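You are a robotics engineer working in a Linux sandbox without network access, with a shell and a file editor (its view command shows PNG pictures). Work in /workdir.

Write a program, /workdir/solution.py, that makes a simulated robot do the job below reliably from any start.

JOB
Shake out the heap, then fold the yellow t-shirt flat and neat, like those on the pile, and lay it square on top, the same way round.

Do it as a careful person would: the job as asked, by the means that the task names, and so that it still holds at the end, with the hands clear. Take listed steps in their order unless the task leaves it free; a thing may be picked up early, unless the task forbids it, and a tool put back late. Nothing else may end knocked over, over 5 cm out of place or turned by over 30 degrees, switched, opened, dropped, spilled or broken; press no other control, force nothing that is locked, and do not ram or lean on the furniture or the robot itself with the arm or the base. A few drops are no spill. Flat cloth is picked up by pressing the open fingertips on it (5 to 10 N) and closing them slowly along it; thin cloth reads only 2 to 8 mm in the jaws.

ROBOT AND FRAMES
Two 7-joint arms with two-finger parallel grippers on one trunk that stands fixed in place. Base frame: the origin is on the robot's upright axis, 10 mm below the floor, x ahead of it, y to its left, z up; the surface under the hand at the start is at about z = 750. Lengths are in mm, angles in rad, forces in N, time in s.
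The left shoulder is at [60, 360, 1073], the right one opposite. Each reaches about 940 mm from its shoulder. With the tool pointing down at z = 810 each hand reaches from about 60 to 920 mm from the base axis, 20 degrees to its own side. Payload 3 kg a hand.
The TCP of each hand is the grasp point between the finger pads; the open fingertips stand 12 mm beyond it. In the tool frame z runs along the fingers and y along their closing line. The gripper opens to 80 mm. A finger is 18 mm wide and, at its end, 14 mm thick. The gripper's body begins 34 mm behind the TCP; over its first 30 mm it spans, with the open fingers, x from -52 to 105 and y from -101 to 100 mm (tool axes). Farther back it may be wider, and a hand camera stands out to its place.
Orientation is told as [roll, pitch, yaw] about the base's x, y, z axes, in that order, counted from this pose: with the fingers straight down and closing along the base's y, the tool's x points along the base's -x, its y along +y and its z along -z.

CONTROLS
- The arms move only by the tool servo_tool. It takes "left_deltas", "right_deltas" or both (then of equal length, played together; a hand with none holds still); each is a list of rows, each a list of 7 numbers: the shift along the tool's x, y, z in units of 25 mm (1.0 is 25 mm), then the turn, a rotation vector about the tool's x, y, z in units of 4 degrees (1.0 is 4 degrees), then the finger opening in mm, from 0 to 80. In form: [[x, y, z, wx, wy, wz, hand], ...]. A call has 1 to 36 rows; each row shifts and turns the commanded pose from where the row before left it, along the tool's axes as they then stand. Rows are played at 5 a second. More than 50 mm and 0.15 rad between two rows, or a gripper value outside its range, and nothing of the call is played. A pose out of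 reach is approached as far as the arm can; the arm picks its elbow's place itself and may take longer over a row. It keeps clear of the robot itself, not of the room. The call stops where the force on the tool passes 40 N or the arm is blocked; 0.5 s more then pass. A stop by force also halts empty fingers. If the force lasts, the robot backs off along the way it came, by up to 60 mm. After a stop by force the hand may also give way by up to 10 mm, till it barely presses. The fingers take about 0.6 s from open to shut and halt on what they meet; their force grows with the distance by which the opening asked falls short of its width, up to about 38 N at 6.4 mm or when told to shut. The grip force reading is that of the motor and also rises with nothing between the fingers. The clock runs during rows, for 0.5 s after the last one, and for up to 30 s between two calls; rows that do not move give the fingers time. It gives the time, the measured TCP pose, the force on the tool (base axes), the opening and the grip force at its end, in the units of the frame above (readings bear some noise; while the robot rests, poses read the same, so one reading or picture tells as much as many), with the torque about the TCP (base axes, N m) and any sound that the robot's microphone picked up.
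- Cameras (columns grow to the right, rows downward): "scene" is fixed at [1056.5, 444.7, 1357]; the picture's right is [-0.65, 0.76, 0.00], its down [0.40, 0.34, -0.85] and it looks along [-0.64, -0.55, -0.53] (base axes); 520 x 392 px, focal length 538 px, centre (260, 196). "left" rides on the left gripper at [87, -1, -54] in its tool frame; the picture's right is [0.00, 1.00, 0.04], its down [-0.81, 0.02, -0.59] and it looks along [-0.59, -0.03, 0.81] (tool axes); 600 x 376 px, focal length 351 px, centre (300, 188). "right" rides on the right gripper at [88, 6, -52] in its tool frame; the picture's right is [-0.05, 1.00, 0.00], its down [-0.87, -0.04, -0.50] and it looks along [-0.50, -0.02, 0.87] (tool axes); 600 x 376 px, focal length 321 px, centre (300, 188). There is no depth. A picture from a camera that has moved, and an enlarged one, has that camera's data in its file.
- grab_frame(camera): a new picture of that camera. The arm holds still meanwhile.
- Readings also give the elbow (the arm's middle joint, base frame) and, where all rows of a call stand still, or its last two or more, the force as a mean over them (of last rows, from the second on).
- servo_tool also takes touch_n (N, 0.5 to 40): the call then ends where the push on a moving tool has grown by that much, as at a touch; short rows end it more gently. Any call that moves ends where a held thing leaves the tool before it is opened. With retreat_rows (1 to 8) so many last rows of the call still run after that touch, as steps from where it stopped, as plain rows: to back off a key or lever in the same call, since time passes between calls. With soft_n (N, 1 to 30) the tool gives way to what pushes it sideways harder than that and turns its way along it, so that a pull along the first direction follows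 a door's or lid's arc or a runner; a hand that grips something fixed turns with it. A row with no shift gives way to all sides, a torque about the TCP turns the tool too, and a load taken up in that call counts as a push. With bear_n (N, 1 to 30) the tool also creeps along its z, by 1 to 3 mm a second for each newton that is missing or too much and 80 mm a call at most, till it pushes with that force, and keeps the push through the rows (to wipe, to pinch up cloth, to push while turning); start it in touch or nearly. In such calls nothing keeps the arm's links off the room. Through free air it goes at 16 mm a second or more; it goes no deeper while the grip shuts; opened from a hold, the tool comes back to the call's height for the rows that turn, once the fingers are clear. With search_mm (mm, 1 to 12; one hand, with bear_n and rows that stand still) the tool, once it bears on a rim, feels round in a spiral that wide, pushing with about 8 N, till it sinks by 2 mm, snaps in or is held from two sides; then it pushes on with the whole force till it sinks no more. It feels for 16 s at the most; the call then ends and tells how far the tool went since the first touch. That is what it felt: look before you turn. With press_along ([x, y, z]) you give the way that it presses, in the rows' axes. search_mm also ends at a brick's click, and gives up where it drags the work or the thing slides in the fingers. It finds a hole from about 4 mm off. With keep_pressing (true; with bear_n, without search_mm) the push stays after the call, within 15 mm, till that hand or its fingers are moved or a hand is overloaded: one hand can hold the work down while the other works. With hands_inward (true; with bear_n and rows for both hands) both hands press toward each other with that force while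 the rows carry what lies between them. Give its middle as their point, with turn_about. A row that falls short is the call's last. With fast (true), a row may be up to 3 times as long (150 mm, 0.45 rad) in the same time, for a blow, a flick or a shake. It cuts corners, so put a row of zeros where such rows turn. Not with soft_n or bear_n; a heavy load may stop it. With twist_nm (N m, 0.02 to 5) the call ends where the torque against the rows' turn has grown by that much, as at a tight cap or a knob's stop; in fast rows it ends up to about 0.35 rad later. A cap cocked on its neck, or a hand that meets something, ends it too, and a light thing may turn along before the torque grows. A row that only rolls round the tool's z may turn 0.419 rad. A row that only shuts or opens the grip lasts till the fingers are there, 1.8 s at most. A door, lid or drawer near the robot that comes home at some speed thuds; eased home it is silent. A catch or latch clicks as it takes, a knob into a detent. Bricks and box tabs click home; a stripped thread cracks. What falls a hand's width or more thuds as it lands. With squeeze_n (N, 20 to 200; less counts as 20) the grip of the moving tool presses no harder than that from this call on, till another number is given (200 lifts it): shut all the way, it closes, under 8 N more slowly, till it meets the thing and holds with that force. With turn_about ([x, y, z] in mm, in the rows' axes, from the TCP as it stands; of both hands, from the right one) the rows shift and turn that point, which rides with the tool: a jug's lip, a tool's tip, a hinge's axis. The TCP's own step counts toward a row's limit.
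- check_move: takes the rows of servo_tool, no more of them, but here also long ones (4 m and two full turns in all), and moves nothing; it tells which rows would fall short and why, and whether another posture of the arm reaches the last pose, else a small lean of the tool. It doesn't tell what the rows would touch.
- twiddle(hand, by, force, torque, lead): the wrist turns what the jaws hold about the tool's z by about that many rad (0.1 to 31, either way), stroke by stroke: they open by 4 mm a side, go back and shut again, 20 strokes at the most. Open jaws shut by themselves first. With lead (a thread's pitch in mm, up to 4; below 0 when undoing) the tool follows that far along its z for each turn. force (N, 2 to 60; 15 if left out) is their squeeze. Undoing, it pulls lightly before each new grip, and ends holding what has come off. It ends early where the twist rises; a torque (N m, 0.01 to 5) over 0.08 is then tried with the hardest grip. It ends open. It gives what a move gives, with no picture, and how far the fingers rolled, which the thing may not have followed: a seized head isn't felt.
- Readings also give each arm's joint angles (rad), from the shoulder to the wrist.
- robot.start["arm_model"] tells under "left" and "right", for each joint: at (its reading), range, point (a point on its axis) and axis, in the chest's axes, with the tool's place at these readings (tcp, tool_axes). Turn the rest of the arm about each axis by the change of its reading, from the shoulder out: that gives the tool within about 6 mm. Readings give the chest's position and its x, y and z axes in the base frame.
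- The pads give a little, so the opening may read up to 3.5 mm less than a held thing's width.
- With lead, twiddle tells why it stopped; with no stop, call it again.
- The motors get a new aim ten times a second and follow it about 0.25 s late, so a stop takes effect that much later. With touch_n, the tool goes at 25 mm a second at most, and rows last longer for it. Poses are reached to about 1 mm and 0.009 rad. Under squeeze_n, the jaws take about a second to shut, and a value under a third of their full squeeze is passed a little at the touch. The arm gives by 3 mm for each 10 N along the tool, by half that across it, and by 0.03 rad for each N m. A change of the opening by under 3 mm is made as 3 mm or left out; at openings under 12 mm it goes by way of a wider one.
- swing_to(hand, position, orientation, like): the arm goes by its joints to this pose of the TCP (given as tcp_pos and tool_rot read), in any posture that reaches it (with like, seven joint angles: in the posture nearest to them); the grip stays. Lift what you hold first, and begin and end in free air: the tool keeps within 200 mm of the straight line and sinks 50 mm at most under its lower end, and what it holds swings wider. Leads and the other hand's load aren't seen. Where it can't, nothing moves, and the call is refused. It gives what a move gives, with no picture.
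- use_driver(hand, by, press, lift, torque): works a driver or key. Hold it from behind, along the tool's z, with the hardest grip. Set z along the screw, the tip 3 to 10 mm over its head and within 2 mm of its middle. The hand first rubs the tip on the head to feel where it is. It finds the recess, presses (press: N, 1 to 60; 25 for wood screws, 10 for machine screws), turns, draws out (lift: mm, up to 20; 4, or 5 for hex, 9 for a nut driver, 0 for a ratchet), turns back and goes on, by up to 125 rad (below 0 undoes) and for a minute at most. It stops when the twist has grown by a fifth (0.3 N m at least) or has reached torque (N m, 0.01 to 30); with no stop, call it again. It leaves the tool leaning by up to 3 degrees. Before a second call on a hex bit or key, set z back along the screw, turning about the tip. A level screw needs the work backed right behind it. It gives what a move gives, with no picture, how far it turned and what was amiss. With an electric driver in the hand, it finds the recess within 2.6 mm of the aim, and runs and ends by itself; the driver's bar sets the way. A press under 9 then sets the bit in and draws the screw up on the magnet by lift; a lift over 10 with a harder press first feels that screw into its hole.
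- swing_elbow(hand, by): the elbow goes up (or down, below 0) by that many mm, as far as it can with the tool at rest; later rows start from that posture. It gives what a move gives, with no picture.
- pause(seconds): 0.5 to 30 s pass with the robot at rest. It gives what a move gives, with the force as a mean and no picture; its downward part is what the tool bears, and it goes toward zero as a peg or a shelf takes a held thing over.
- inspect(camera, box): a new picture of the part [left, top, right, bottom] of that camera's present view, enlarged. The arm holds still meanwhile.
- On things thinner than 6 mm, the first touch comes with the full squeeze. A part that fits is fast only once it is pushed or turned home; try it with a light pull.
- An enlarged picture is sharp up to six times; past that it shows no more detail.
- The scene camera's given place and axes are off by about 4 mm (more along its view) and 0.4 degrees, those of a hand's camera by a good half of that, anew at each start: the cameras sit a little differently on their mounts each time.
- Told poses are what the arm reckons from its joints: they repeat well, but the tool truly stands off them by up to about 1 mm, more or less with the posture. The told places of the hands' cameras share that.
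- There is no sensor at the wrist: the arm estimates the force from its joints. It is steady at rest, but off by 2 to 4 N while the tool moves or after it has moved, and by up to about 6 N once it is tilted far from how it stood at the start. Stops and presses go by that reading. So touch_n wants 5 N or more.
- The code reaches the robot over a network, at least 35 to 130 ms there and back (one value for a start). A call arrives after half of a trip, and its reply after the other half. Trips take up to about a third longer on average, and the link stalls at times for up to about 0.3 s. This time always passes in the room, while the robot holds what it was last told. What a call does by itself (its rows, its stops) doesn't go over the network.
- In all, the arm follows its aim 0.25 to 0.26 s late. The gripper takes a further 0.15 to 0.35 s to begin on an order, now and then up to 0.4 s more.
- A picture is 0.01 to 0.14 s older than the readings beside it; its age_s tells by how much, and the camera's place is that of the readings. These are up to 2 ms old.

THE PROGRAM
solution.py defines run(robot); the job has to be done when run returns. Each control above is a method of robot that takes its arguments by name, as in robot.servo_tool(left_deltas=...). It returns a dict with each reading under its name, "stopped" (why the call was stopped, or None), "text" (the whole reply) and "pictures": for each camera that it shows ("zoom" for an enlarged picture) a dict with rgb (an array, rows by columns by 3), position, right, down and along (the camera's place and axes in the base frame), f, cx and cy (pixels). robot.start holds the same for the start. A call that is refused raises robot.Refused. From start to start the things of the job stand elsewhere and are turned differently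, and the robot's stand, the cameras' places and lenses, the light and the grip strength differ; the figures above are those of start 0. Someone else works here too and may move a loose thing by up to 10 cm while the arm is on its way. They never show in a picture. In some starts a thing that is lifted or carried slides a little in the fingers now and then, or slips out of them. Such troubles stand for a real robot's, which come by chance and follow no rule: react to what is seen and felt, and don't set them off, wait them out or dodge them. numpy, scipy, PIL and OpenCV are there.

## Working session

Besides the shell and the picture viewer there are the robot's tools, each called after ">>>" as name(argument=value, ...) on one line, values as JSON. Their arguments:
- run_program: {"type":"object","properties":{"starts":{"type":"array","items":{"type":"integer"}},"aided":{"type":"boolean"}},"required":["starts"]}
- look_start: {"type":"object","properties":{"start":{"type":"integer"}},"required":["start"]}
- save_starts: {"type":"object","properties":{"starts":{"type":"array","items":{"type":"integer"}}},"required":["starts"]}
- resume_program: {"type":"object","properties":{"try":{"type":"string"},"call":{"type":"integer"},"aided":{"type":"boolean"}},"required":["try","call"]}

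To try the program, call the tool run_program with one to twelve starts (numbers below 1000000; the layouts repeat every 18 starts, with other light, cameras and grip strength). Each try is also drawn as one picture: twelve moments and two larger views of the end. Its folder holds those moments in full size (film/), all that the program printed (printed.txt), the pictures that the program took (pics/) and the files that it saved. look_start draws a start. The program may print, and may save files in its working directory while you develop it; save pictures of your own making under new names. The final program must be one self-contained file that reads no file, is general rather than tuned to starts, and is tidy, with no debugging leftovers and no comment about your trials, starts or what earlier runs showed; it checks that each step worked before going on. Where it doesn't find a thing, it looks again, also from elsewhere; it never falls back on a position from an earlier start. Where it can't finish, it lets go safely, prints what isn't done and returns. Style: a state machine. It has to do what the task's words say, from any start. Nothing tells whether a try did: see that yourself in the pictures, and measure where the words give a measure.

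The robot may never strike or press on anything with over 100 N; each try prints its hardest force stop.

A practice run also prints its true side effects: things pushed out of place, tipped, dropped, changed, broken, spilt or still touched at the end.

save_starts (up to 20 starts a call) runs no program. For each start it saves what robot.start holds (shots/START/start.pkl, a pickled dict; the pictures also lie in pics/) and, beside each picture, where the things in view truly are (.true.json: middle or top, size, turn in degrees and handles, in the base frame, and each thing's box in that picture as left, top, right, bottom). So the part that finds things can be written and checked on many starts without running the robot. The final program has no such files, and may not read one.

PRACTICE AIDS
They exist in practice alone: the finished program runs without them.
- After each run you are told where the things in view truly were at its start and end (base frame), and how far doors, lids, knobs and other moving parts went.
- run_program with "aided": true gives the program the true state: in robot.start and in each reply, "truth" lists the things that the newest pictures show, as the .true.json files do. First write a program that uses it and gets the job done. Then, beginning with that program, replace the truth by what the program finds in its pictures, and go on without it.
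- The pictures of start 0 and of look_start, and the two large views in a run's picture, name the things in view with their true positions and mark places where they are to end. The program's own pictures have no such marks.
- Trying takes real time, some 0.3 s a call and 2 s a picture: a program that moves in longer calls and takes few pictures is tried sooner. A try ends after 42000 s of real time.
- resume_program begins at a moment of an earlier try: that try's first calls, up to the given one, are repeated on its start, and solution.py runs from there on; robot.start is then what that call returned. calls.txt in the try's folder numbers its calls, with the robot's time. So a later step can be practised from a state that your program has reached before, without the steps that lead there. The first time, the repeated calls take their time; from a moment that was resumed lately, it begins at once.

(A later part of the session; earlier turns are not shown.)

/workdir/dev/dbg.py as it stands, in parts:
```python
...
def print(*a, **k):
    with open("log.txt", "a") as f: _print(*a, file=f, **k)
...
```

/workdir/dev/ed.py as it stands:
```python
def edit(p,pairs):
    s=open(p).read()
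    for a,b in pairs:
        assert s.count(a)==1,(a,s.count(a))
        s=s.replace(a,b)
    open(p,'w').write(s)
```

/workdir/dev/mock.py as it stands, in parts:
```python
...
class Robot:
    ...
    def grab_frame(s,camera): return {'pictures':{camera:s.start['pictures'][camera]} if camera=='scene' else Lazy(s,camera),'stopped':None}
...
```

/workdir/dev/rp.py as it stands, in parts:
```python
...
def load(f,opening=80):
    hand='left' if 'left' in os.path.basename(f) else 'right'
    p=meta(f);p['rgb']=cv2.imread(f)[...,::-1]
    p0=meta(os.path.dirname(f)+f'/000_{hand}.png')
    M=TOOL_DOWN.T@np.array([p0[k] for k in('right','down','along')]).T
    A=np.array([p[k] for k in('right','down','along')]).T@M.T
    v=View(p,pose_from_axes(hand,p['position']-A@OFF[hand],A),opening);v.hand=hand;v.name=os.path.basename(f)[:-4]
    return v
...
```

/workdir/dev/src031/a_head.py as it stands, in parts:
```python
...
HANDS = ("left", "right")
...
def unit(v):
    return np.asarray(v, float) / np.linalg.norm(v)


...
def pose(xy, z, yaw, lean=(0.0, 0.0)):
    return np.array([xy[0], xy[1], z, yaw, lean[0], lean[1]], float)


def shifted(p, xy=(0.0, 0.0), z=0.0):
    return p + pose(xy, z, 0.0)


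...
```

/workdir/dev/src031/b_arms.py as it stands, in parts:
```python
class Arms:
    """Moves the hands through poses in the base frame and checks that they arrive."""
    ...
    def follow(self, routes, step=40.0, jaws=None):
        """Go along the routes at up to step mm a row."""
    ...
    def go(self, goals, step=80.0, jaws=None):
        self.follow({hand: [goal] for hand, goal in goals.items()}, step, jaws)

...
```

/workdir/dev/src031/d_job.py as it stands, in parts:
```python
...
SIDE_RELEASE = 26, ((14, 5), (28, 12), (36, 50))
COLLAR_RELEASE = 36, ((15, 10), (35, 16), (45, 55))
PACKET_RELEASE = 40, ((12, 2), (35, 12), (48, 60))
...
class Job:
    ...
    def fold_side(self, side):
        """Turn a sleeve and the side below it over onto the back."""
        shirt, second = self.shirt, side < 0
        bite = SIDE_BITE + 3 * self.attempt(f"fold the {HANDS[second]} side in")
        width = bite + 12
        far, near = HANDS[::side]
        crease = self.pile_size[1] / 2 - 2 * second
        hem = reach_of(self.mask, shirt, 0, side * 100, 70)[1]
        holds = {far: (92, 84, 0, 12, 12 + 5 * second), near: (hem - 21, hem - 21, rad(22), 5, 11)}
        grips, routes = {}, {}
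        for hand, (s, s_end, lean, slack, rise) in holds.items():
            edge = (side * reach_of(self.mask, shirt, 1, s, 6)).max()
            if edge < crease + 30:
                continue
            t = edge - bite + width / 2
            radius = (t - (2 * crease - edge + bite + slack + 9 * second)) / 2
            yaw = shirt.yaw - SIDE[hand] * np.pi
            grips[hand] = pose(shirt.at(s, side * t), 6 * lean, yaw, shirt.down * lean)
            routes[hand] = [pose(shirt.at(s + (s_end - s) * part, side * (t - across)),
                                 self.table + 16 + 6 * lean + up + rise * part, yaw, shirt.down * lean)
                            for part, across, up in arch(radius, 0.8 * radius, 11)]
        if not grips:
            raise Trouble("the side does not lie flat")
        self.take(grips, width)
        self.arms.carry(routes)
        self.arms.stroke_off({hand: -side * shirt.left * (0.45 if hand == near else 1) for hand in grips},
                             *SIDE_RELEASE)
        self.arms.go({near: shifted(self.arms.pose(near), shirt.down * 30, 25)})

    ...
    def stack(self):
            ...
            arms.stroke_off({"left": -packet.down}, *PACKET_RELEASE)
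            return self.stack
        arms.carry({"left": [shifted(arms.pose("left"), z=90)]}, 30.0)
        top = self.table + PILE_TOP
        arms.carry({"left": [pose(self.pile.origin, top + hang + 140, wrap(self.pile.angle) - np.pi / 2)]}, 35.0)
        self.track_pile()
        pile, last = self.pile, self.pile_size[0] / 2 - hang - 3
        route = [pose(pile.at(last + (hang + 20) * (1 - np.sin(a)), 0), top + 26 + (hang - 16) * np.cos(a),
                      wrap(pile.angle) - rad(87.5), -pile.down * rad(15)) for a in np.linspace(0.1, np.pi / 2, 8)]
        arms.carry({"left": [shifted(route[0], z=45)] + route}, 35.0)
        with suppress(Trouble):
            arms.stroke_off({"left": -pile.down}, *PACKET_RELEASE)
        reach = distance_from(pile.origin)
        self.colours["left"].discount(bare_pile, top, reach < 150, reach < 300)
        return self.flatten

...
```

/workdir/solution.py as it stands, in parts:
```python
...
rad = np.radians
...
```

View /workdir/pics/s198.png

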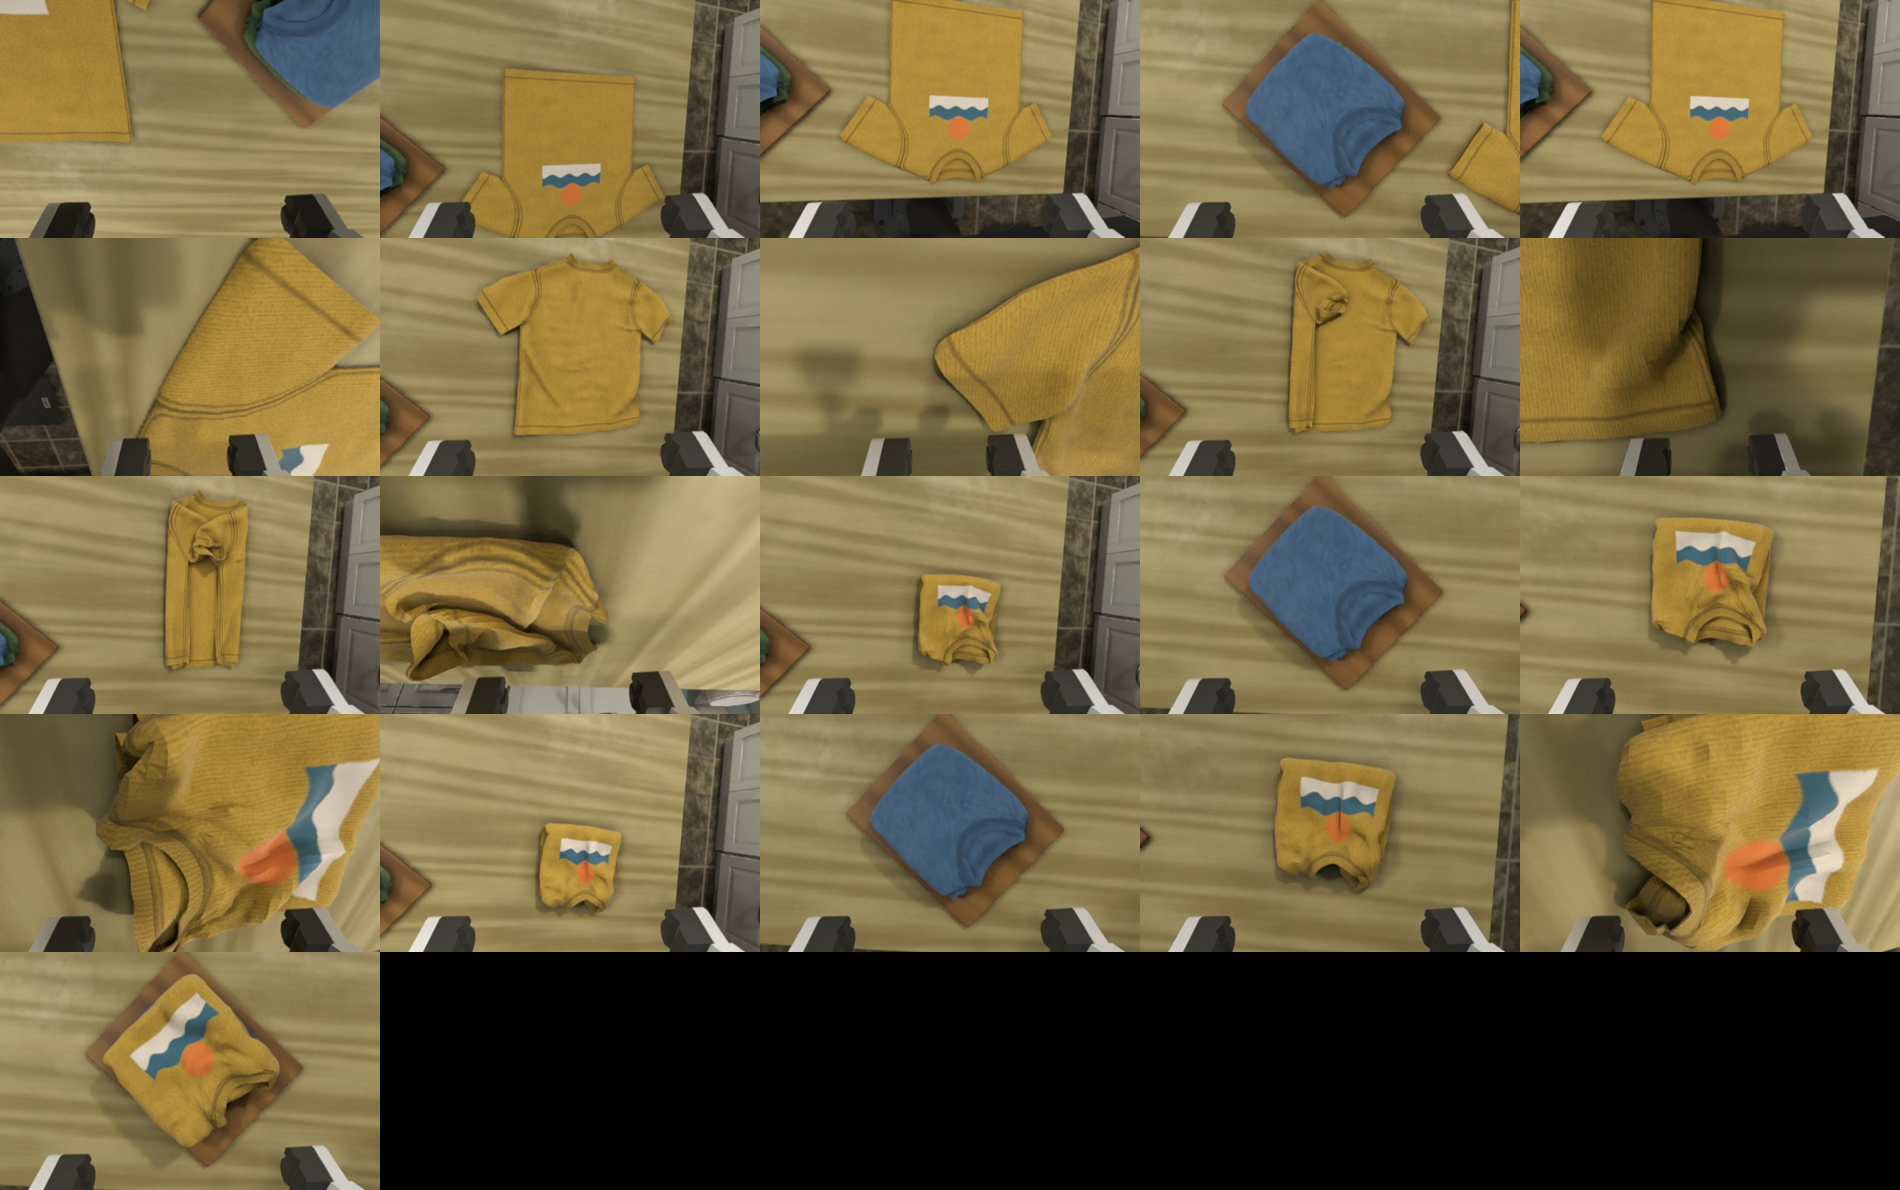

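```bash
cd /workdir && cat dev/rp.py | head -60; python3 - <<'E'
import glob,re,ast,numpy as np
rows=[]
for f in sorted(glob.glob('runs/02[4679]_start*/log.txt')):
    L=open(f).read().split('\n')
    fi=[l for l in L if l.startswith('## find')]
    fl=[l for l in L if l.startswith('## fold_left') and 'edges' in l]
    fr=[l for l in L if l.startswith('## fold_right') and 'edges' in l]
    ck=[l for l in L if l.startswith('## check') and 'size' in l]
    pk=[l for l in L if l.startswith('## packet') and 'size' in l]
    if not(fi and fl and fr and ck): continue
    pw=ast.literal_eval(re.search(r'pile \[.*?\] \S+ (\[.*?\])',fi[-1]).group(1))[1]
    E=lambda l: np.array(ast.literal_eval(re.search(r'edges (\[\[.*?\]\])',l).group(1)))
    a,b=E(fl[-1]),E(fr[-1])
    w=ast.literal_eval(re.search(r'size (\[.*?\])',ck[-1]).group(1))[1]
    wp=ast.literal_eval(re.search(r'size (\[.*?\])',pk[-1]).group(1))[1]
    rows.append((pw,np.median(a[:,1]),np.median(b[:,1]),-np.median(b[:,0]),np.median(b[:,1]-b[:,0]),wp,w)); print(f[5:22],rows[-1])
R=np.array(rows,float); print(R.mean(0).round(1),R.std(0).round(1)); print(np.corrcoef(R.T).round(2))
E
python3 - <<'E'
import json,glob
for f in sorted(glob.glob('/workdir/shots/*/pics/*left.true.json'))[:12]:
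    d=json.load(open(f)); d=d if isinstance(d,list) else d.get('things',d)
    print(f.split('/')[3],[(t['name'][:12],t.get('size')) for t in d if 'blue' in t['name']])
E
```

```text
import sys,os,glob,json,cv2,numpy as np
sys.path.insert(0,'/workdir/dev')
from view import sheet
G={};exec(compile(''.join(open(f).read() for f in sorted(glob.glob(os.environ.get('SRC','/workdir/src')+'/*.py'))),'sol','exec'),G)
globals().update({k:v for k,v in G.items() if not k.startswith('__')})
OFF={'left':np.array([87,-1,-54.]),'right':np.array([88,6,-52.])}
def meta(f): return {k:np.array(v) for k,v in json.load(open(f[:-4]+'.json')).items()}
def load(f,opening=80):
    hand='left' if 'left' in os.path.basename(f) else 'right'
    p=meta(f);p['rgb']=cv2.imread(f)[...,::-1]
    p0=meta(os.path.dirname(f)+f'/000_{hand}.png')
    M=TOOL_DOWN.T@np.array([p0[k] for k in('right','down','along')]).T
    A=np.array([p[k] for k in('right','down','along')]).T@M.T
    v=View(p,pose_from_axes(hand,p['position']-A@OFF[hand],A),opening);v.hand=hand;v.name=os.path.basename(f)[:-4]
    return v
def files(d): return [f for f in sorted(glob.glob(d+'/pics/*.png')) if not os.path.basename(f).startswith('000')]
def ortho(v,z):
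    px=v.pixels(np.dstack([MAP_XY,np.full(MAP_XY.shape[:2],z)]))
    return cv2.remap(np.ascontiguousarray(v.picture['rgb'][...,::-1]),px,None,1)
def crop(im,xy,r=170):
    c=((np.array(xy)-MAP_CORNER)/CELL).astype(int);n=int(r/CELL)
    im=np.pad(im,((n,n),(n,n))+((0,0),)*(im.ndim-2))
    return np.ascontiguousarray(im[c[0]:c[0]+2*n,c[1]:c[1]+2*n][::-1,::-1])
def grey(f): return cv2.cvtColor(np.clip(f*255,0,255).astype('uint8'),cv2.COLOR_GRAY2BGR)
def outline(im,m,col=(255,0,0)):
    im=im.copy();cv2.drawContours(im,cv2.findContours(m.astype('uint8'),cv2.RETR_LIST,cv2.CHAIN_APPROX_NONE)[0],-1,col,1);return im
def setup(d):
    fs=files(d);a,b=load(fs[2]),load(fs[3]);V={a.hand:a,b.hand:b};z=V['left'].eye[2]-450
    sh,_=search_shirt(V,z);C={h:ClothColour(v,sh,z) for h,v in V.items()}
    return fs,V,z,sh,C,find_table(V,sh,z)
def closeups(fs,z): return [f for f in fs if 'left' in f and abs(meta(f)['position'][2]-z-340)<6 and meta(f)['along'][2]<-.99]
def rundirs(*rs): return [d for r in rs for d in sorted(glob.glob(f'/workdir/runs/{r}_start*'),key=lambda d:int(d.split('start')[1].split('_')[0]))]
024_start0/log.tx (158, np.float64(71.0), np.float64(61.0), np.float64(92.0), np.float64(153.0), 160, 157)
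024_start10/log.t (156, np.float64(81.0), np.float64(72.0), np.float64(83.0), np.float64(155.0), 152, 149)
024_start101/log. (158, np.float64(76.0), np.float64(67.0), np.float64(89.0), np.float64(157.0), 165, 160)
024_start12/log.t (156, np.float64(75.0), np.float64(62.0), np.float64(95.0), np.float64(157.0), 159, 159)
024_start16/log.t (159, np.float64(76.0), np.float64(63.0), np.float64(86.0), np.float64(149.0), 160, 159)
024_start17/log.t (158, np.float64(74.0), np.float64(62.0), np.float64(93.0), np.float64(155.0), 165, 161)
024_start2/log.tx (161, np.float64(77.0), np.float64(62.0), np.float64(95.0), np.float64(157.0), 170, 167)
024_start3/log.tx (157, np.float64(75.0), np.float64(68.0), np.float64(94.0), np.float64(163.0), 169, 156)
024_start4/log.tx (158, np.float64(81.0), np.float64(70.0), np.float64(89.0), np.float64(161.0), 157, 156)
024_start6/log.tx (157, np.float64(78.0), np.float64(66.0), np.float64(89.0), np.float64(155.0), 160, 158)
024_start7/log.tx (157, np.float64(76.0), np.float64(63.0), np.float64(91.0), np.float64(154.0), 160, 153)
024_start8/log.tx (155, np.float64(71.0), np.float64(62.0), np.float64(91.0), np.float64(153.0), 153, 144)
026_start10/log.t (156, np.float64(78.0), np.float64(69.0), np.float64(86.0), np.float64(154.0), 145, 140)
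026_start101/log. (158, np.float64(68.0), np.float64(58.0), np.float64(88.0), np.float64(147.0), 145, 140)
026_start12/log.t (156, np.float64(73.0), np.float64(60.0), np.float64(92.0), np.float64(152.0), 151, 148)
026_start16/log.t (159, np.float64(77.0), np.float64(63.0), np.float64(91.0), np.float64(155.0), 162, 162)
026_start17/log.t (158, np.float64(78.0), np.float64(68.0), np.float64(93.0), np.float64(161.0), 160, 153)
026_start3/log.tx (157, np.float64(75.0), np.float64(69.0), np.float64(93.0), np.float64(161.0), 155, 150)
026_start4/log.tx (158, np.float64(79.0), np.float64(68.0), np.float64(83.0), np.float64(151.0), 141, 144)
026_start6/log.tx (157, np.float64(75.0), np.float64(64.0), np.float64(91.0), np.float64(155.0), 153, 153)
026_start9/log.tx (158, np.float64(82.0), np.float64(70.0), np.float64(90.0), np.float64(160.0), 161, 145)
027_start0/log.tx (158, np.float64(73.0), np.float64(59.0), np.float64(94.0), np.float64(153.0), 168, 164)
027_start10/log.t (156, np.float64(77.0), np.float64(66.0), np.float64(84.0), np.float64(150.0), 149, 147)
027_start16/log.t (159, np.float64(73.0), np.float64(57.0), np.float64(90.0), np.float64(148.0), 164, 163)
027_start17/log.t (158, np.float64(77.0), np.float64(63.0), np.float64(92.0), np.float64(155.0), 168, 165)
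027_start2/log.tx (161, np.float64(80.0), np.float64(68.0), np.float64(95.0), np.float64(163.0), 179, 176)
027_start3600/log (157, np.float64(78.0), np.float64(64.0), np.float64(93.0), np.float64(158.0), 163, 160)
027_start4/log.tx (158, np.float64(78.0), np.float64(64.0), np.float64(90.0), np.float64(157.0), 153, 147)
027_start58804/lo (157, np.float64(68.0), np.float64(61.0), np.float64(86.0), np.float64(149.0), 149, 144)
027_start66621/lo (157, np.float64(79.0), np.float64(69.0), np.float64(92.0), np.float64(161.0), 167, 166)
027_start7/log.tx (157, np.float64(78.0), np.float64(65.0), np.float64(90.0), np.float64(155.0), 159, 154)
027_start8/log.tx (155, np.float64(71.0), np.float64(62.0), np.float64(92.0), np.float64(155.0), 160, 156)
027_start81112/lo (159, np.float64(74.0), np.float64(66.0), np.float64(90.0), np.float64(157.0), 168, 159)
029_start0/log.tx (158, np.float64(73.0), np.float64(60.0), np.float64(95.0), np.float64(153.0), 157, 157)
029_start10/log.t (156, np.float64(82.0), np.float64(72.0), np.float64(89.0), np.float64(159.0), 152, 147)
029_start101/log. (158, np.float64(76.0), np.float64(66.0), np.float64(90.0), np.float64(157.0), 158, 153)
029_start150012/l (159, np.float64(78.0), np.float64(63.0), np.float64(86.0), np.float64(150.0), 157, 154)
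029_start2/log.tx (161, np.float64(80.0), np.float64(65.0), np.float64(99.0), np.float64(164.0), 171, 169)
029_start260014/l (160, np.float64(74.0), np.float64(61.0), np.float64(89.0), np.float64(150.0), 160, 156)
029_start370006/l (159, np.float64(81.0), np.float64(68.0), np.float64(93.0), np.float64(160.0), 165, 164)
029_start505505/l (156, np.float64(67.0), np.float64(61.0), np.float64(90.0), np.float64(151.0), 151, 149)
029_start612017/l (158, np.float64(80.0), np.float64(66.0), np.float64(94.0), np.float64(160.0), 160, 153)
029_start66621/lo (158, np.float64(82.0), np.float64(70.0), np.float64(89.0), np.float64(160.0), 159, 155)
029_start700007/l (157, np.float64(75.0), np.float64(63.0), np.float64(90.0), np.float64(152.0), 151, 149)
029_start81112/lo (160, np.float64(79.0), np.float64(69.0), np.float64(90.0), np.float64(160.0), 160, 154)
[157.8  76.2  64.8  90.6 155.6 158.9 155. ] [1.4 3.7 3.7 3.3 4.3 7.6 7.8]
[[ 1.    0.27 -0.04  0.29  0.21  0.57  0.59]
 [ 0.27  1.    0.78 -0.03  0.62  0.23  0.21]
 [-0.04  0.78  1.   -0.21  0.68  0.01 -0.08]
 [ 0.29 -0.03 -0.21  1.    0.55  0.67  0.61]
 [ 0.21  0.62  0.68  0.55  1.    0.53  0.39]
 [ 0.57  0.23  0.01  0.67  0.53  1.    0.91]
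 [ 0.59  0.21 -0.08  0.61  0.39  0.91  1.  ]]
0 [('folded blue ', None)]
1 [('folded blue ', None)]
10 [('folded blue ', None)]
1001 [('folded blue ', None)]
101 [('folded blue ', None)]
11 [('folded blue ', None)]
119 [('folded blue ', None)]
12 [('folded blue ', None)]
123456 [('folded blue ', None)]
13 [('folded blue ', None)]
137 [('folded blue ', None)]
14 [('folded blue ', None)]
```

```bash
cd /workdir && sed -n 60,72p runs/031_start108009/calls.txt; sed -n 60,72p runs/031_start72007/calls.txt; cat > dev/e6.py <<'E'

REL = 36, ((15, 10), (35, 16), (45, 55))
def run(robot):
    rd = robot.start
    a = Arms.__new__(Arms); a.robot = robot; a.readings = rd; a.jaws = {"left": 0.0, "right": 0.0}; a.trail = {}
    l, r = a.pose("left"), a.pose("right")
    across = unit(l[:2] - r[:2]); down = np.array([-across[1], across[0]]); mid = (l + r)[:3] / 2
    def look():
        for h in HANDS: rep = robot.grab_frame(camera=h)
        for t in rep.get("truth", []):
            if "yellow" in t["name"]: print("neck", round((np.array(t["neck"]) - mid)[:2] @ down), round(t["neck"][2] - mid[2] + 42), "top", round(t["top_z"] - mid[2] + 42), "hem", [round((np.array(c) - mid)[:2] @ down) for c in t["own_corners"][:2]])
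    look()
    width, stroke = REL
    a.follow({hand: [shifted(a.pose(hand), down * far, rise) for far, rise in ((0, 0), *stroke)] for hand in HANDS}, 45.0, width)
    look()
    a.go({hand: a.pose(hand) for hand in HANDS}, 45.0, jaws=80); look()
E
cat src/a_head.py src/b_arms.py dev/e6.py > solution.py
cat > dev/last.py <<'E'
from PIL import Image
import glob,sys,os
d=sorted(glob.glob('/workdir/runs/*'),key=os.path.getmtime)[-1]; n=int(sys.argv[1])
fs=[f for f in sorted(glob.glob(d+'/pics/*.png')) if 'scene' not in f][-n:]
W=480;H=301
S=Image.new('RGB',(W*((n+1)//2),H*2))
for i,f in enumerate(fs): S.paste(Image.open(f).convert('RGB').resize((W,H)),(i//2*W,i%2*H))
S.save('/workdir/pics/last.png'); print(d)
E
```

```text
60 86.7 s grab_frame
61 89.9 s servo_tool
62 90.0 s grab_frame
63 90.1 s grab_frame
64 92.0 s servo_tool
65 97.0 s servo_tool
66 100.9 s servo_tool
67 103.4 s servo_tool
68 105.5 s servo_tool
69 106.7 s servo_tool
70 108.6 s servo_tool
71 108.7 s grab_frame
72 108.7 s grab_frame
60 86.4 s grab_frame
61 89.7 s servo_tool
62 89.7 s grab_frame
63 89.8 s grab_frame
64 91.8 s servo_tool
65 96.9 s servo_tool
66 100.8 s servo_tool
67 106.9 s servo_tool
68 108.3 s servo_tool
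69 109.4 s servo_tool
70 111.9 s servo_tool
71 112.0 s grab_frame
72 112.0 s grab_frame
```

>>> resume_program(try="031_start108009", call=66, aided=true)

```text
start 108009: the program ran to its end; ended at 110 s after 8 calls; force stops 0; side effects: none; picture: runs/032_start108009/film.png
truly, at the start (base frame, mm): yellow t-shirt middle [660.0, 36.0, 737.0], its own corners (two of the hem, then the upper outer ends) [[841.0, -101.0, 737.0], [844.0, 168.0, 739.0], [575.0, 246.0, 738.0], [570.0, -172.0, 738.0]], the middle of its top edge [499.0, 38.0, 737.0], 100% lying open; folded blue t-shirt middle [565.0, 433.0, 772.0]; folded green t-shirt middle [564.0, 424.0, 752.0]; linen board middle [563.0, 425.0, 739.0], turned 126.0 degrees
truly, at the end (base frame, mm): yellow t-shirt middle [522.0, 1.0, 750.0], its own corners (two of the hem, then the upper outer ends) [[460.0, -29.0, 747.0], [464.0, 31.0, 746.0], [507.0, -12.0, 756.0], [476.0, -18.0, 740.0]], the middle of its top edge [492.0, -6.0, 780.0], 26% lying open; folded green t-shirt middle [564.0, 424.0, 752.0]; linen board middle [563.0, 425.0, 739.0], turned 126.0 degrees; folded blue t-shirt middle [565.0, 433.0, 772.0]
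neck -8 36 top 45 hem [51, 46]
neck 18 48 top 62 hem [51, 46]
neck 19 48 top 62 hem [51, 46]
```

```bash
cd /workdir && python3 dev/last.py 6
```

```text
/workdir/runs/032_start108009
```

View /workdir/pics/last.png

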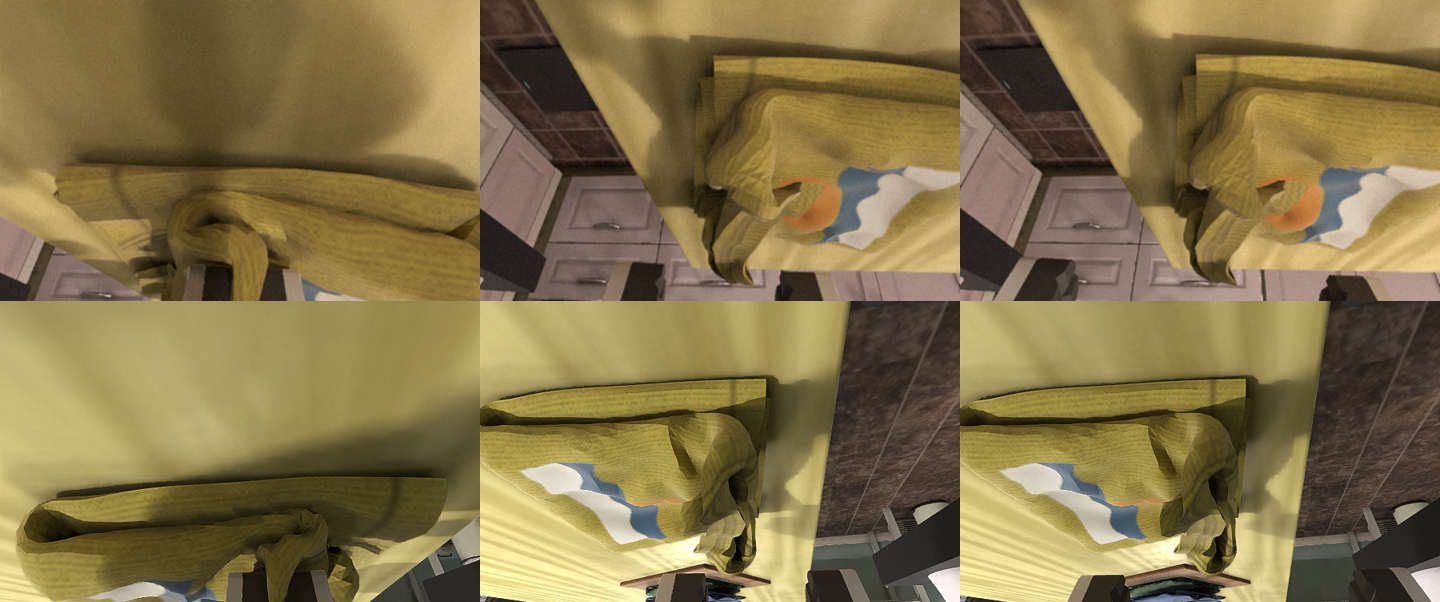

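```bash
cd /workdir && sed -i 's/^REL = .*/REL = 32, ((15, 8), (56, 10), (66, 55))/' dev/e6.py && cat src/a_head.py src/b_arms.py dev/e6.py > solution.py
```

```text
(no output)
```

>>> resume_program(try="031_start108009", call=66, aided=true)

```text
start 108009: the program ran to its end; ended at 109 s after 8 calls; force stops 0; side effects: none; picture: runs/033_start108009/film.png
truly, at the start (base frame, mm): yellow t-shirt middle [660.0, 36.0, 737.0], its own corners (two of the hem, then the upper outer ends) [[841.0, -101.0, 737.0], [844.0, 168.0, 739.0], [575.0, 246.0, 738.0], [570.0, -172.0, 738.0]], the middle of its top edge [499.0, 38.0, 737.0], 100% lying open; folded blue t-shirt middle [565.0, 433.0, 772.0]; folded green t-shirt middle [564.0, 424.0, 752.0]; linen board middle [563.0, 425.0, 739.0], turned 126.0 degrees
truly, at the end (base frame, mm): yellow t-shirt middle [519.0, 1.0, 749.0], its own corners (two of the hem, then the upper outer ends) [[460.0, -29.0, 746.0], [463.0, 31.0, 745.0], [506.0, -12.0, 756.0], [476.0, -17.0, 740.0]], the middle of its top edge [468.0, -6.0, 780.0], 26% lying open; folded green t-shirt middle [564.0, 424.0, 752.0]; linen board middle [563.0, 425.0, 739.0], turned 126.0 degrees; folded blue t-shirt middle [565.0, 433.0, 772.0]
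neck -8 36 top 45 hem [51, 46]
neck 43 48 top 57 hem [51, 47]
neck 43 48 top 57 hem [51, 47]
```

```bash
cd /workdir && python3 dev/last.py 6
```

```text
/workdir/runs/033_start108009
```

View /workdir/pics/last.png

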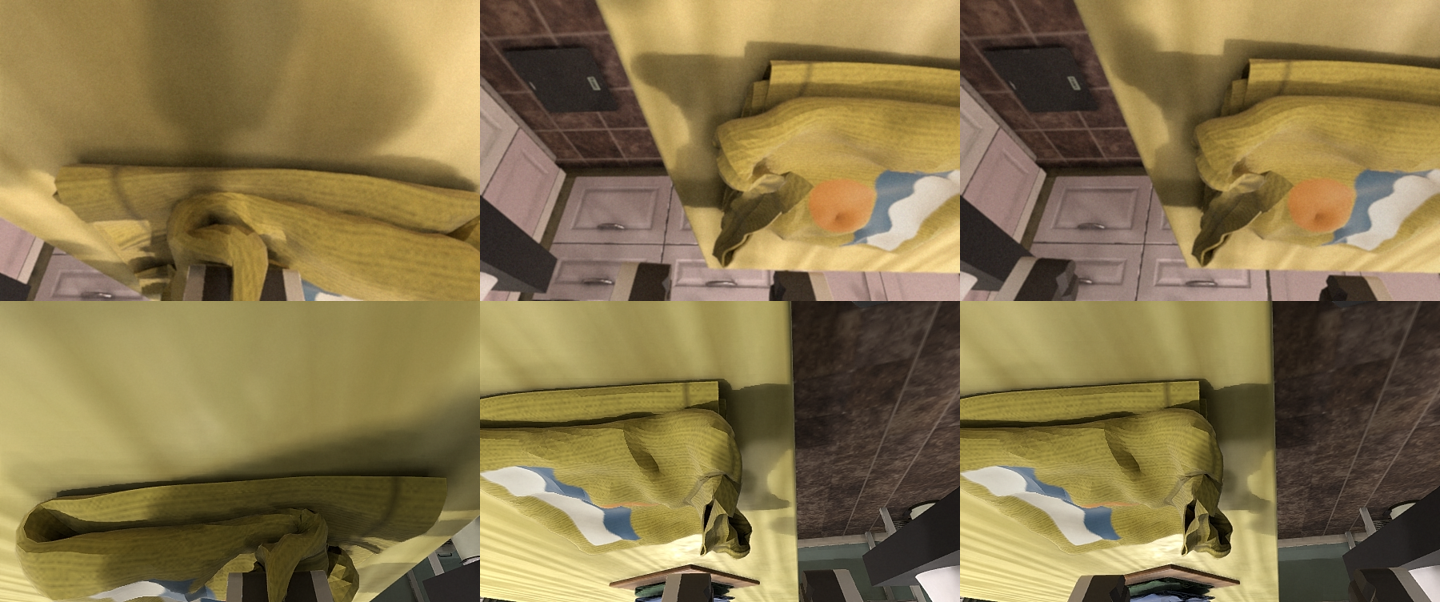

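```bash
cd /workdir && sed -i 's/^REL = .*/REL = 28, ((15, 4), (68, 0), (76, 50))/' dev/e6.py && cat src/a_head.py src/b_arms.py dev/e6.py > solution.py
```

```text
(no output)
```

>>> resume_program(try="031_start108009", call=66, aided=true)

```text
start 108009: the program ran to its end; ended at 109 s after 8 calls; force stops 0; side effects: none; picture: runs/034_start108009/film.png
truly, at the start (base frame, mm): yellow t-shirt middle [660.0, 36.0, 737.0], its own corners (two of the hem, then the upper outer ends) [[841.0, -101.0, 737.0], [844.0, 168.0, 739.0], [575.0, 246.0, 738.0], [570.0, -172.0, 738.0]], the middle of its top edge [499.0, 38.0, 737.0], 100% lying open; folded blue t-shirt middle [565.0, 433.0, 772.0]; folded green t-shirt middle [564.0, 424.0, 752.0]; linen board middle [563.0, 425.0, 739.0], turned 126.0 degrees
truly, at the end (base frame, mm): yellow t-shirt middle [518.0, 1.0, 749.0], its own corners (two of the hem, then the upper outer ends) [[459.0, -29.0, 745.0], [463.0, 31.0, 743.0], [505.0, -12.0, 757.0], [476.0, -17.0, 740.0]], the middle of its top edge [466.0, -4.0, 777.0], 27% lying open; folded green t-shirt middle [564.0, 424.0, 752.0]; linen board middle [563.0, 425.0, 739.0], turned 126.0 degrees; folded blue t-shirt middle [565.0, 433.0, 772.0]
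neck -8 36 top 45 hem [51, 46]
neck 45 45 top 51 hem [52, 47]
neck 45 45 top 51 hem [52, 47]
```

```bash
cd /workdir && python3 dev/last.py 6
```

```text
/workdir/runs/034_start108009
```

View /workdir/pics/last.png

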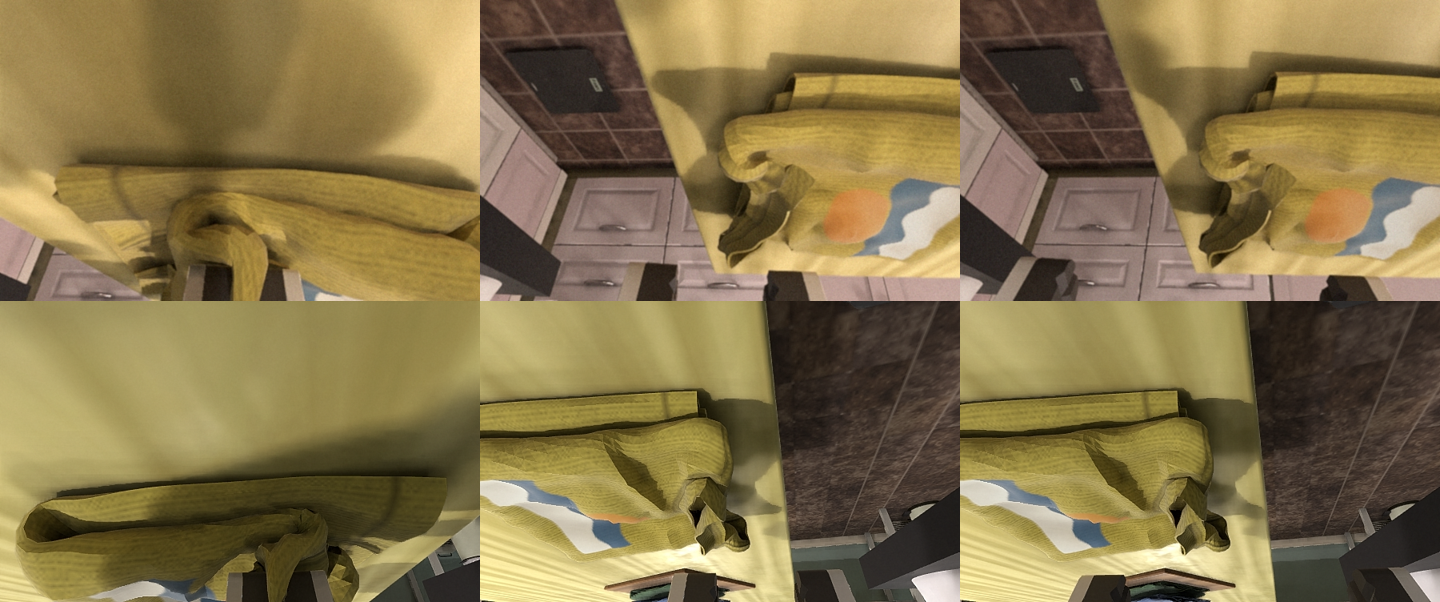

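```bash
cd /workdir && python3 - <<'E'
import sys; sys.path.insert(0,'dev')
from ed import edit
edit('src/d_job.py',[('COLLAR_RELEASE = 36, ((15, 10), (35, 16), (45, 55))','COLLAR_RELEASE = 32, ((15, 8), (54, 10), (62, 55))'),
('rad(87.5)','rad(86)'),('crease = self.pile_size[1] / 2 - 2 * second','crease = self.pile_size[1] / 2')])
E
bash dev/build.sh && timeout 500 python3 dev/mock2.py 0 2>&1 | tail -2; bash dev/build.sh final; awk 'length>120' solution.py; python3 -c "
print([s%18 for s in [216000,234002,252006,270010,288012,306014,324015,342017,360009,378007,396001,414004]])"
```

```text
1118 solution.py
## check t=167.7 table 750.0 F [626, 383] 283.4 rect [0, 0] 0.2 size [170, 156] over 0 
wall 3
1008 solution.py
[0, 2, 6, 10, 12, 14, 15, 17, 9, 7, 1, 4]
```

>>> run_program(starts=[216000,234002,252006,270010,288012,306014,324015,342017,360009,378007,396001,414004])

```text
start 216000: the program ran to its end; ended at 197 s after 122 calls; force stops 0; side effects: none; picture: runs/035_start216000/film.png
truly, at the start (base frame, mm): yellow t-shirt middle [601.0, 1.0, 752.0], its own corners (two of the hem, then the upper outer ends) [[742.0, -176.0, 752.0], [812.0, 84.0, 754.0], [571.0, 226.0, 753.0], [462.0, -178.0, 753.0]], the middle of its top edge [446.0, 43.0, 752.0], 100% lying open; folded blue t-shirt middle [628.0, 384.0, 787.0]; folded green t-shirt middle [621.0, 388.0, 767.0]; linen board middle [622.0, 388.0, 754.0], turned 13.0 degrees
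truly, at the end (base frame, mm): yellow t-shirt middle [629.0, 382.0, 800.0], its own corners (two of the hem, then the upper outer ends) [[585.0, 440.0, 793.0], [655.0, 445.0, 801.0], [592.0, 409.0, 806.0], [646.0, 433.0, 802.0]], the middle of its top edge [611.0, 451.0, 791.0], 29% lying open; folded blue t-shirt middle [629.0, 384.0, 780.0]; folded green t-shirt middle [621.0, 388.0, 765.0]; linen board middle [622.0, 388.0, 754.0], turned 13.0 degrees
Done: the shirt measures 168 x 160 mm and lies within 5 mm of the pile's edges.

start 234002: the program ran to its end; ended at 182 s after 122 calls; force stops 0; side effects: none; picture: runs/035_start234002/film.png
truly, at the start (base frame, mm): yellow t-shirt middle [678.0, 6.0, 750.0], its own corners (two of the hem, then the upper outer ends) [[892.0, -68.0, 750.0], [811.0, 189.0, 752.0], [531.0, 179.0, 751.0], [657.0, -219.0, 751.0]], the middle of its top edge [524.0, -42.0, 749.0], 100% lying open; folded blue t-shirt middle [619.0, 399.0, 784.0]; folded green t-shirt middle [619.0, 390.0, 765.0]; linen board middle [619.0, 391.0, 752.0], turned 132.0 degrees
truly, at the end (base frame, mm): yellow t-shirt middle [622.0, 399.0, 800.0], its own corners (two of the hem, then the upper outer ends) [[591.0, 334.0, 801.0], [553.0, 378.0, 799.0], [626.0, 349.0, 803.0], [574.0, 393.0, 802.0]], the middle of its top edge [558.0, 339.0, 797.0], 29% lying open; linen board middle [619.0, 391.0, 752.0], turned 132.0 degrees
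Done: the shirt measures 176 x 158 mm and lies within 8 mm of the pile's edges.

start 252006: the program ran to its end; ended at 186 s after 121 calls; force stops 0; side effects: none; picture: runs/035_start252006/film.png
truly, at the start (base frame, mm): yellow t-shirt middle [688.0, 3.0, 752.0], its own corners (two of the hem, then the upper outer ends) [[861.0, -142.0, 752.0], [877.0, 127.0, 755.0], [612.0, 217.0, 753.0], [588.0, -201.0, 753.0]], the middle of its top edge [527.0, 12.0, 752.0], 100% lying open; folded blue t-shirt middle [646.0, 403.0, 787.0]; folded green t-shirt middle [638.0, 401.0, 767.0]; linen board middle [638.0, 401.0, 754.0], turned 58.0 degrees
truly, at the end (base frame, mm): yellow t-shirt middle [639.0, 402.0, 801.0], its own corners (two of the hem, then the upper outer ends) [[571.0, 416.0, 799.0], [613.0, 459.0, 799.0], [585.0, 392.0, 809.0], [606.0, 420.0, 799.0]], the middle of its top edge [561.0, 452.0, 793.0], 30% lying open; folded blue t-shirt middle [647.0, 403.0, 781.0]; folded green t-shirt middle [638.0, 401.0, 766.0]; linen board middle [638.0, 401.0, 754.0], turned 58.0 degrees
Done: the shirt measures 169 x 148 mm and lies within 14 mm of the pile's edges.

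start 270010: the program ran to its end; ended at 203 s after 121 calls; force stops 0; side effects: none; picture: runs/035_start270010/film.png
truly, at the start (base frame, mm): yellow t-shirt middle [596.0, 22.0, 738.0], its own corners (two of the hem, then the upper outer ends) [[774.0, -118.0, 737.0], [782.0, 151.0, 740.0], [515.0, 234.0, 738.0], [502.0, -184.0, 739.0]], the middle of its top edge [435.0, 27.0, 737.0], 100% lying open; folded blue t-shirt middle [632.0, 469.0, 772.0]; folded green t-shirt middle [625.0, 465.0, 753.0]; linen board middle [625.0, 466.0, 739.0], turned 64.0 degrees
truly, at the end (base frame, mm): yellow t-shirt middle [634.0, 467.0, 782.0], its own corners (two of the hem, then the upper outer ends) [[569.0, 477.0, 784.0], [597.0, 520.0, 782.0], [580.0, 460.0, 788.0], [604.0, 504.0, 783.0]], the middle of its top edge [557.0, 504.0, 781.0], 30% lying open; linen board middle [625.0, 466.0, 739.0], turned 64.0 degrees
Done: the shirt measures 166 x 156 mm and lies within 4 mm of the pile's edges.

start 288012: the program ran to its end; ended at 202 s after 122 calls; force stops 0; side effects: none; picture: runs/035_start288012/film.png
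truly, at the start (base frame, mm): yellow t-shirt middle [576.0, 35.0, 737.0], its own corners (two of the hem, then the upper outer ends) [[758.0, -99.0, 737.0], [758.0, 170.0, 739.0], [488.0, 244.0, 737.0], [489.0, -174.0, 738.0]], the middle of its top edge [415.0, 34.0, 736.0], 100% lying open; folded blue t-shirt middle [579.0, 411.0, 771.0]; folded green t-shirt middle [574.0, 405.0, 752.0]; linen board middle [574.0, 405.0, 738.0], turned 90.0 degrees
truly, at the end (base frame, mm): yellow t-shirt middle [581.0, 411.0, 784.0], its own corners (two of the hem, then the upper outer ends) [[510.0, 385.0, 782.0], [516.0, 454.0, 780.0], [544.0, 373.0, 788.0], [555.0, 421.0, 778.0]], the middle of its top edge [491.0, 409.0, 782.0], 30% lying open; folded green t-shirt middle [574.0, 405.0, 750.0]; linen board middle [574.0, 405.0, 738.0], turned 90.0 degrees
Done: the shirt measures 171 x 157 mm and lies within 6 mm of the pile's edges.

start 306014: the program ran to its end; ended at 211 s after 130 calls; force stops 0; side effects: none; picture: runs/035_start306014/film.png
truly, at the start (base frame, mm): yellow t-shirt middle [508.0, 17.0, 744.0], its own corners (two of the hem, then the upper outer ends) [[651.0, -158.0, 743.0], [718.0, 102.0, 746.0], [475.0, 242.0, 744.0], [371.0, -164.0, 744.0]], the middle of its top edge [352.0, 57.0, 743.0], 100% lying open; folded blue t-shirt middle [579.0, 446.0, 778.0]; folded green t-shirt middle [576.0, 438.0, 759.0]; linen board middle [576.0, 439.0, 745.0], turned 105.0 degrees
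truly, at the end (base frame, mm): yellow t-shirt middle [580.0, 444.0, 790.0], its own corners (two of the hem, then the upper outer ends) [[529.0, 404.0, 785.0], [516.0, 475.0, 781.0], [572.0, 404.0, 792.0], [541.0, 452.0, 787.0]], the middle of its top edge [499.0, 433.0, 786.0], 29% lying open; folded blue t-shirt middle [579.0, 446.0, 771.0]; folded green t-shirt middle [576.0, 438.0, 757.0]; linen board middle [576.0, 439.0, 745.0], turned 105.0 degrees
Done: the shirt measures 168 x 151 mm and lies within 9 mm of the pile's edges.

start 324015: the program ran to its end; ended at 200 s after 121 calls; force stops 0; side effects: none; picture: runs/035_start324015/film.png
truly, at the start (base frame, mm): yellow t-shirt middle [531.0, 8.0, 741.0], its own corners (two of the hem, then the upper outer ends) [[691.0, -152.0, 741.0], [731.0, 114.0, 743.0], [475.0, 227.0, 742.0], [414.0, -186.0, 742.0]], the middle of its top edge [372.0, 31.0, 740.0], 100% lying open; folded blue t-shirt middle [630.0, 333.0, 775.0]; folded green t-shirt middle [624.0, 326.0, 756.0]; linen board middle [625.0, 327.0, 743.0], turned 87.0 degrees
truly, at the end (base frame, mm): yellow t-shirt middle [625.0, 331.0, 790.0], its own corners (two of the hem, then the upper outer ends) [[558.0, 302.0, 786.0], [567.0, 363.0, 790.0], [584.0, 322.0, 797.0], [589.0, 320.0, 788.0]], the middle of its top edge [561.0, 329.0, 781.0], 28% lying open; folded blue t-shirt middle [631.0, 333.0, 771.0]; folded green t-shirt middle [625.0, 326.0, 755.0]; linen board middle [625.0, 327.0, 743.0], turned 87.0 degrees
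Done: the shirt measures 162 x 154 mm and lies within 11 mm of the pile's edges.

start 342017: the program ran to its end; ended at 225 s after 145 calls; force stops 0; side effects: none; picture: runs/035_start342017/film.png
truly, at the start (base frame, mm): yellow t-shirt middle [485.0, 33.0, 741.0], its own corners (two of the hem, then the upper outer ends) [[665.0, -104.0, 741.0], [669.0, 165.0, 743.0], [400.0, 244.0, 742.0], [394.0, -174.0, 742.0]], the middle of its top edge [324.0, 36.0, 740.0], 100% lying open; folded blue t-shirt middle [500.0, 427.0, 775.0]; folded green t-shirt middle [501.0, 418.0, 756.0]; linen board middle [500.0, 419.0, 743.0], turned 136.0 degrees
truly, at the end (base frame, mm): yellow t-shirt middle [499.0, 422.0, 791.0], its own corners (two of the hem, then the upper outer ends) [[480.0, 348.0, 784.0], [441.0, 406.0, 788.0], [488.0, 374.0, 800.0], [479.0, 406.0, 790.0]], the middle of its top edge [459.0, 378.0, 781.0], 28% lying open; folded green t-shirt middle [501.0, 419.0, 755.0]; linen board middle [500.0, 419.0, 743.0], turned 136.0 degrees
Done: the shirt measures 164 x 154 mm and lies within 11 mm of the pile's edges.

start 360009: the program ran to its end; ended at 216 s after 137 calls; force stops 0; side effects: none; picture: runs/035_start360009/film.png
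truly, at the start (base frame, mm): yellow t-shirt middle [660.0, 36.0, 737.0], its own corners (two of the hem, then the upper outer ends) [[841.0, -101.0, 737.0], [844.0, 168.0, 739.0], [575.0, 246.0, 738.0], [570.0, -172.0, 738.0]], the middle of its top edge [499.0, 37.0, 737.0], 100% lying open; folded blue t-shirt middle [565.0, 433.0, 772.0]; folded green t-shirt middle [564.0, 424.0, 752.0]; linen board middle [564.0, 425.0, 739.0], turned 126.0 degrees
truly, at the end (base frame, mm): yellow t-shirt middle [563.0, 430.0, 786.0], its own corners (two of the hem, then the upper outer ends) [[524.0, 376.0, 788.0], [490.0, 443.0, 784.0], [543.0, 389.0, 791.0], [533.0, 411.0, 783.0]], the middle of its top edge [492.0, 376.0, 778.0], 30% lying open; linen board middle [564.0, 425.0, 739.0], turned 126.0 degrees
Done: the shirt measures 173 x 153 mm and lies within 14 mm of the pile's edges.

start 378007: the program ran to its end; ended at 208 s after 122 calls; force stops 0; side effects: none; picture: runs/035_start378007/film.png
truly, at the start (base frame, mm): yellow t-shirt middle [651.0, 13.0, 746.0], its own corners (two of the hem, then the upper outer ends) [[833.0, -122.0, 745.0], [833.0, 147.0, 748.0], [563.0, 222.0, 746.0], [563.0, -196.0, 746.0]], the middle of its top edge [490.0, 13.0, 745.0], 100% lying open; folded blue t-shirt middle [673.0, 436.0, 780.0]; folded green t-shirt middle [665.0, 436.0, 761.0]; linen board middle [666.0, 436.0, 747.0], turned 44.0 degrees
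truly, at the end (base frame, mm): yellow t-shirt middle [668.0, 436.0, 795.0], its own corners (two of the hem, then the upper outer ends) [[604.0, 468.0, 797.0], [643.0, 493.0, 796.0], [650.0, 443.0, 798.0], [640.0, 451.0, 796.0]], the middle of its top edge [610.0, 482.0, 787.0], 27% lying open; folded blue t-shirt middle [674.0, 436.0, 775.0]; folded green t-shirt middle [665.0, 436.0, 760.0]; linen board middle [666.0, 436.0, 747.0], turned 44.0 degrees
Done: the shirt measures 164 x 151 mm and lies within 9 mm of the pile's edges.

start 396001: the program ran to its end; ended at 242 s after 147 calls; force stops 0; side effects: none; picture: runs/035_start396001/film.png
truly, at the start (base frame, mm): yellow t-shirt middle [677.0, 28.0, 736.0], its own corners (two of the hem, then the upper outer ends) [[817.0, -150.0, 736.0], [888.0, 110.0, 738.0], [647.0, 253.0, 737.0], [537.0, -151.0, 737.0]], the middle of its top edge [522.0, 70.0, 735.0], 100% lying open; folded blue t-shirt middle [748.0, 481.0, 770.0]; folded green t-shirt middle [740.0, 477.0, 751.0]; linen board middle [741.0, 478.0, 738.0], turned 64.0 degrees
truly, at the end (base frame, mm): yellow t-shirt middle [759.0, 477.0, 784.0], its own corners (two of the hem, then the upper outer ends) [[693.0, 419.0, 778.0], [723.0, 513.0, 770.0], [709.0, 450.0, 786.0], [720.0, 497.0, 775.0]], the middle of its top edge [669.0, 506.0, 787.0], 30% lying open; folded blue t-shirt middle [748.0, 481.0, 764.0]; linen board middle [741.0, 478.0, 738.0], turned 64.0 degrees
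Done: the shirt measures 190 x 146 mm and lies within 19 mm of the pile's edges.

start 414004: the program ran to its end; ended at 197 s after 122 calls; force stops 0; side effects: none; picture: runs/035_start414004/film.png
truly, at the start (base frame, mm): yellow t-shirt middle [632.0, 7.0, 739.0], its own corners (two of the hem, then the upper outer ends) [[850.0, -56.0, 739.0], [756.0, 196.0, 741.0], [477.0, 172.0, 740.0], [622.0, -220.0, 740.0]], the middle of its top edge [481.0, -49.0, 738.0], 100% lying open; folded blue t-shirt middle [488.0, 354.0, 773.0]; folded green t-shirt middle [485.0, 346.0, 754.0]; linen board middle [485.0, 347.0, 741.0], turned 108.0 degrees
truly, at the end (base frame, mm): yellow t-shirt middle [489.0, 355.0, 787.0], its own corners (two of the hem, then the upper outer ends) [[441.0, 301.0, 783.0], [418.0, 373.0, 783.0], [473.0, 322.0, 786.0], [434.0, 364.0, 792.0]], the middle of its top edge [422.0, 324.0, 780.0], 29% lying open; folded blue t-shirt middle [489.0, 354.0, 768.0]; folded green t-shirt middle [485.0, 346.0, 753.0]; linen board middle [485.0, 347.0, 741.0], turned 108.0 degrees
Done: the shirt measures 169 x 160 mm and lies within 11 mm of the pile's edges.
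```

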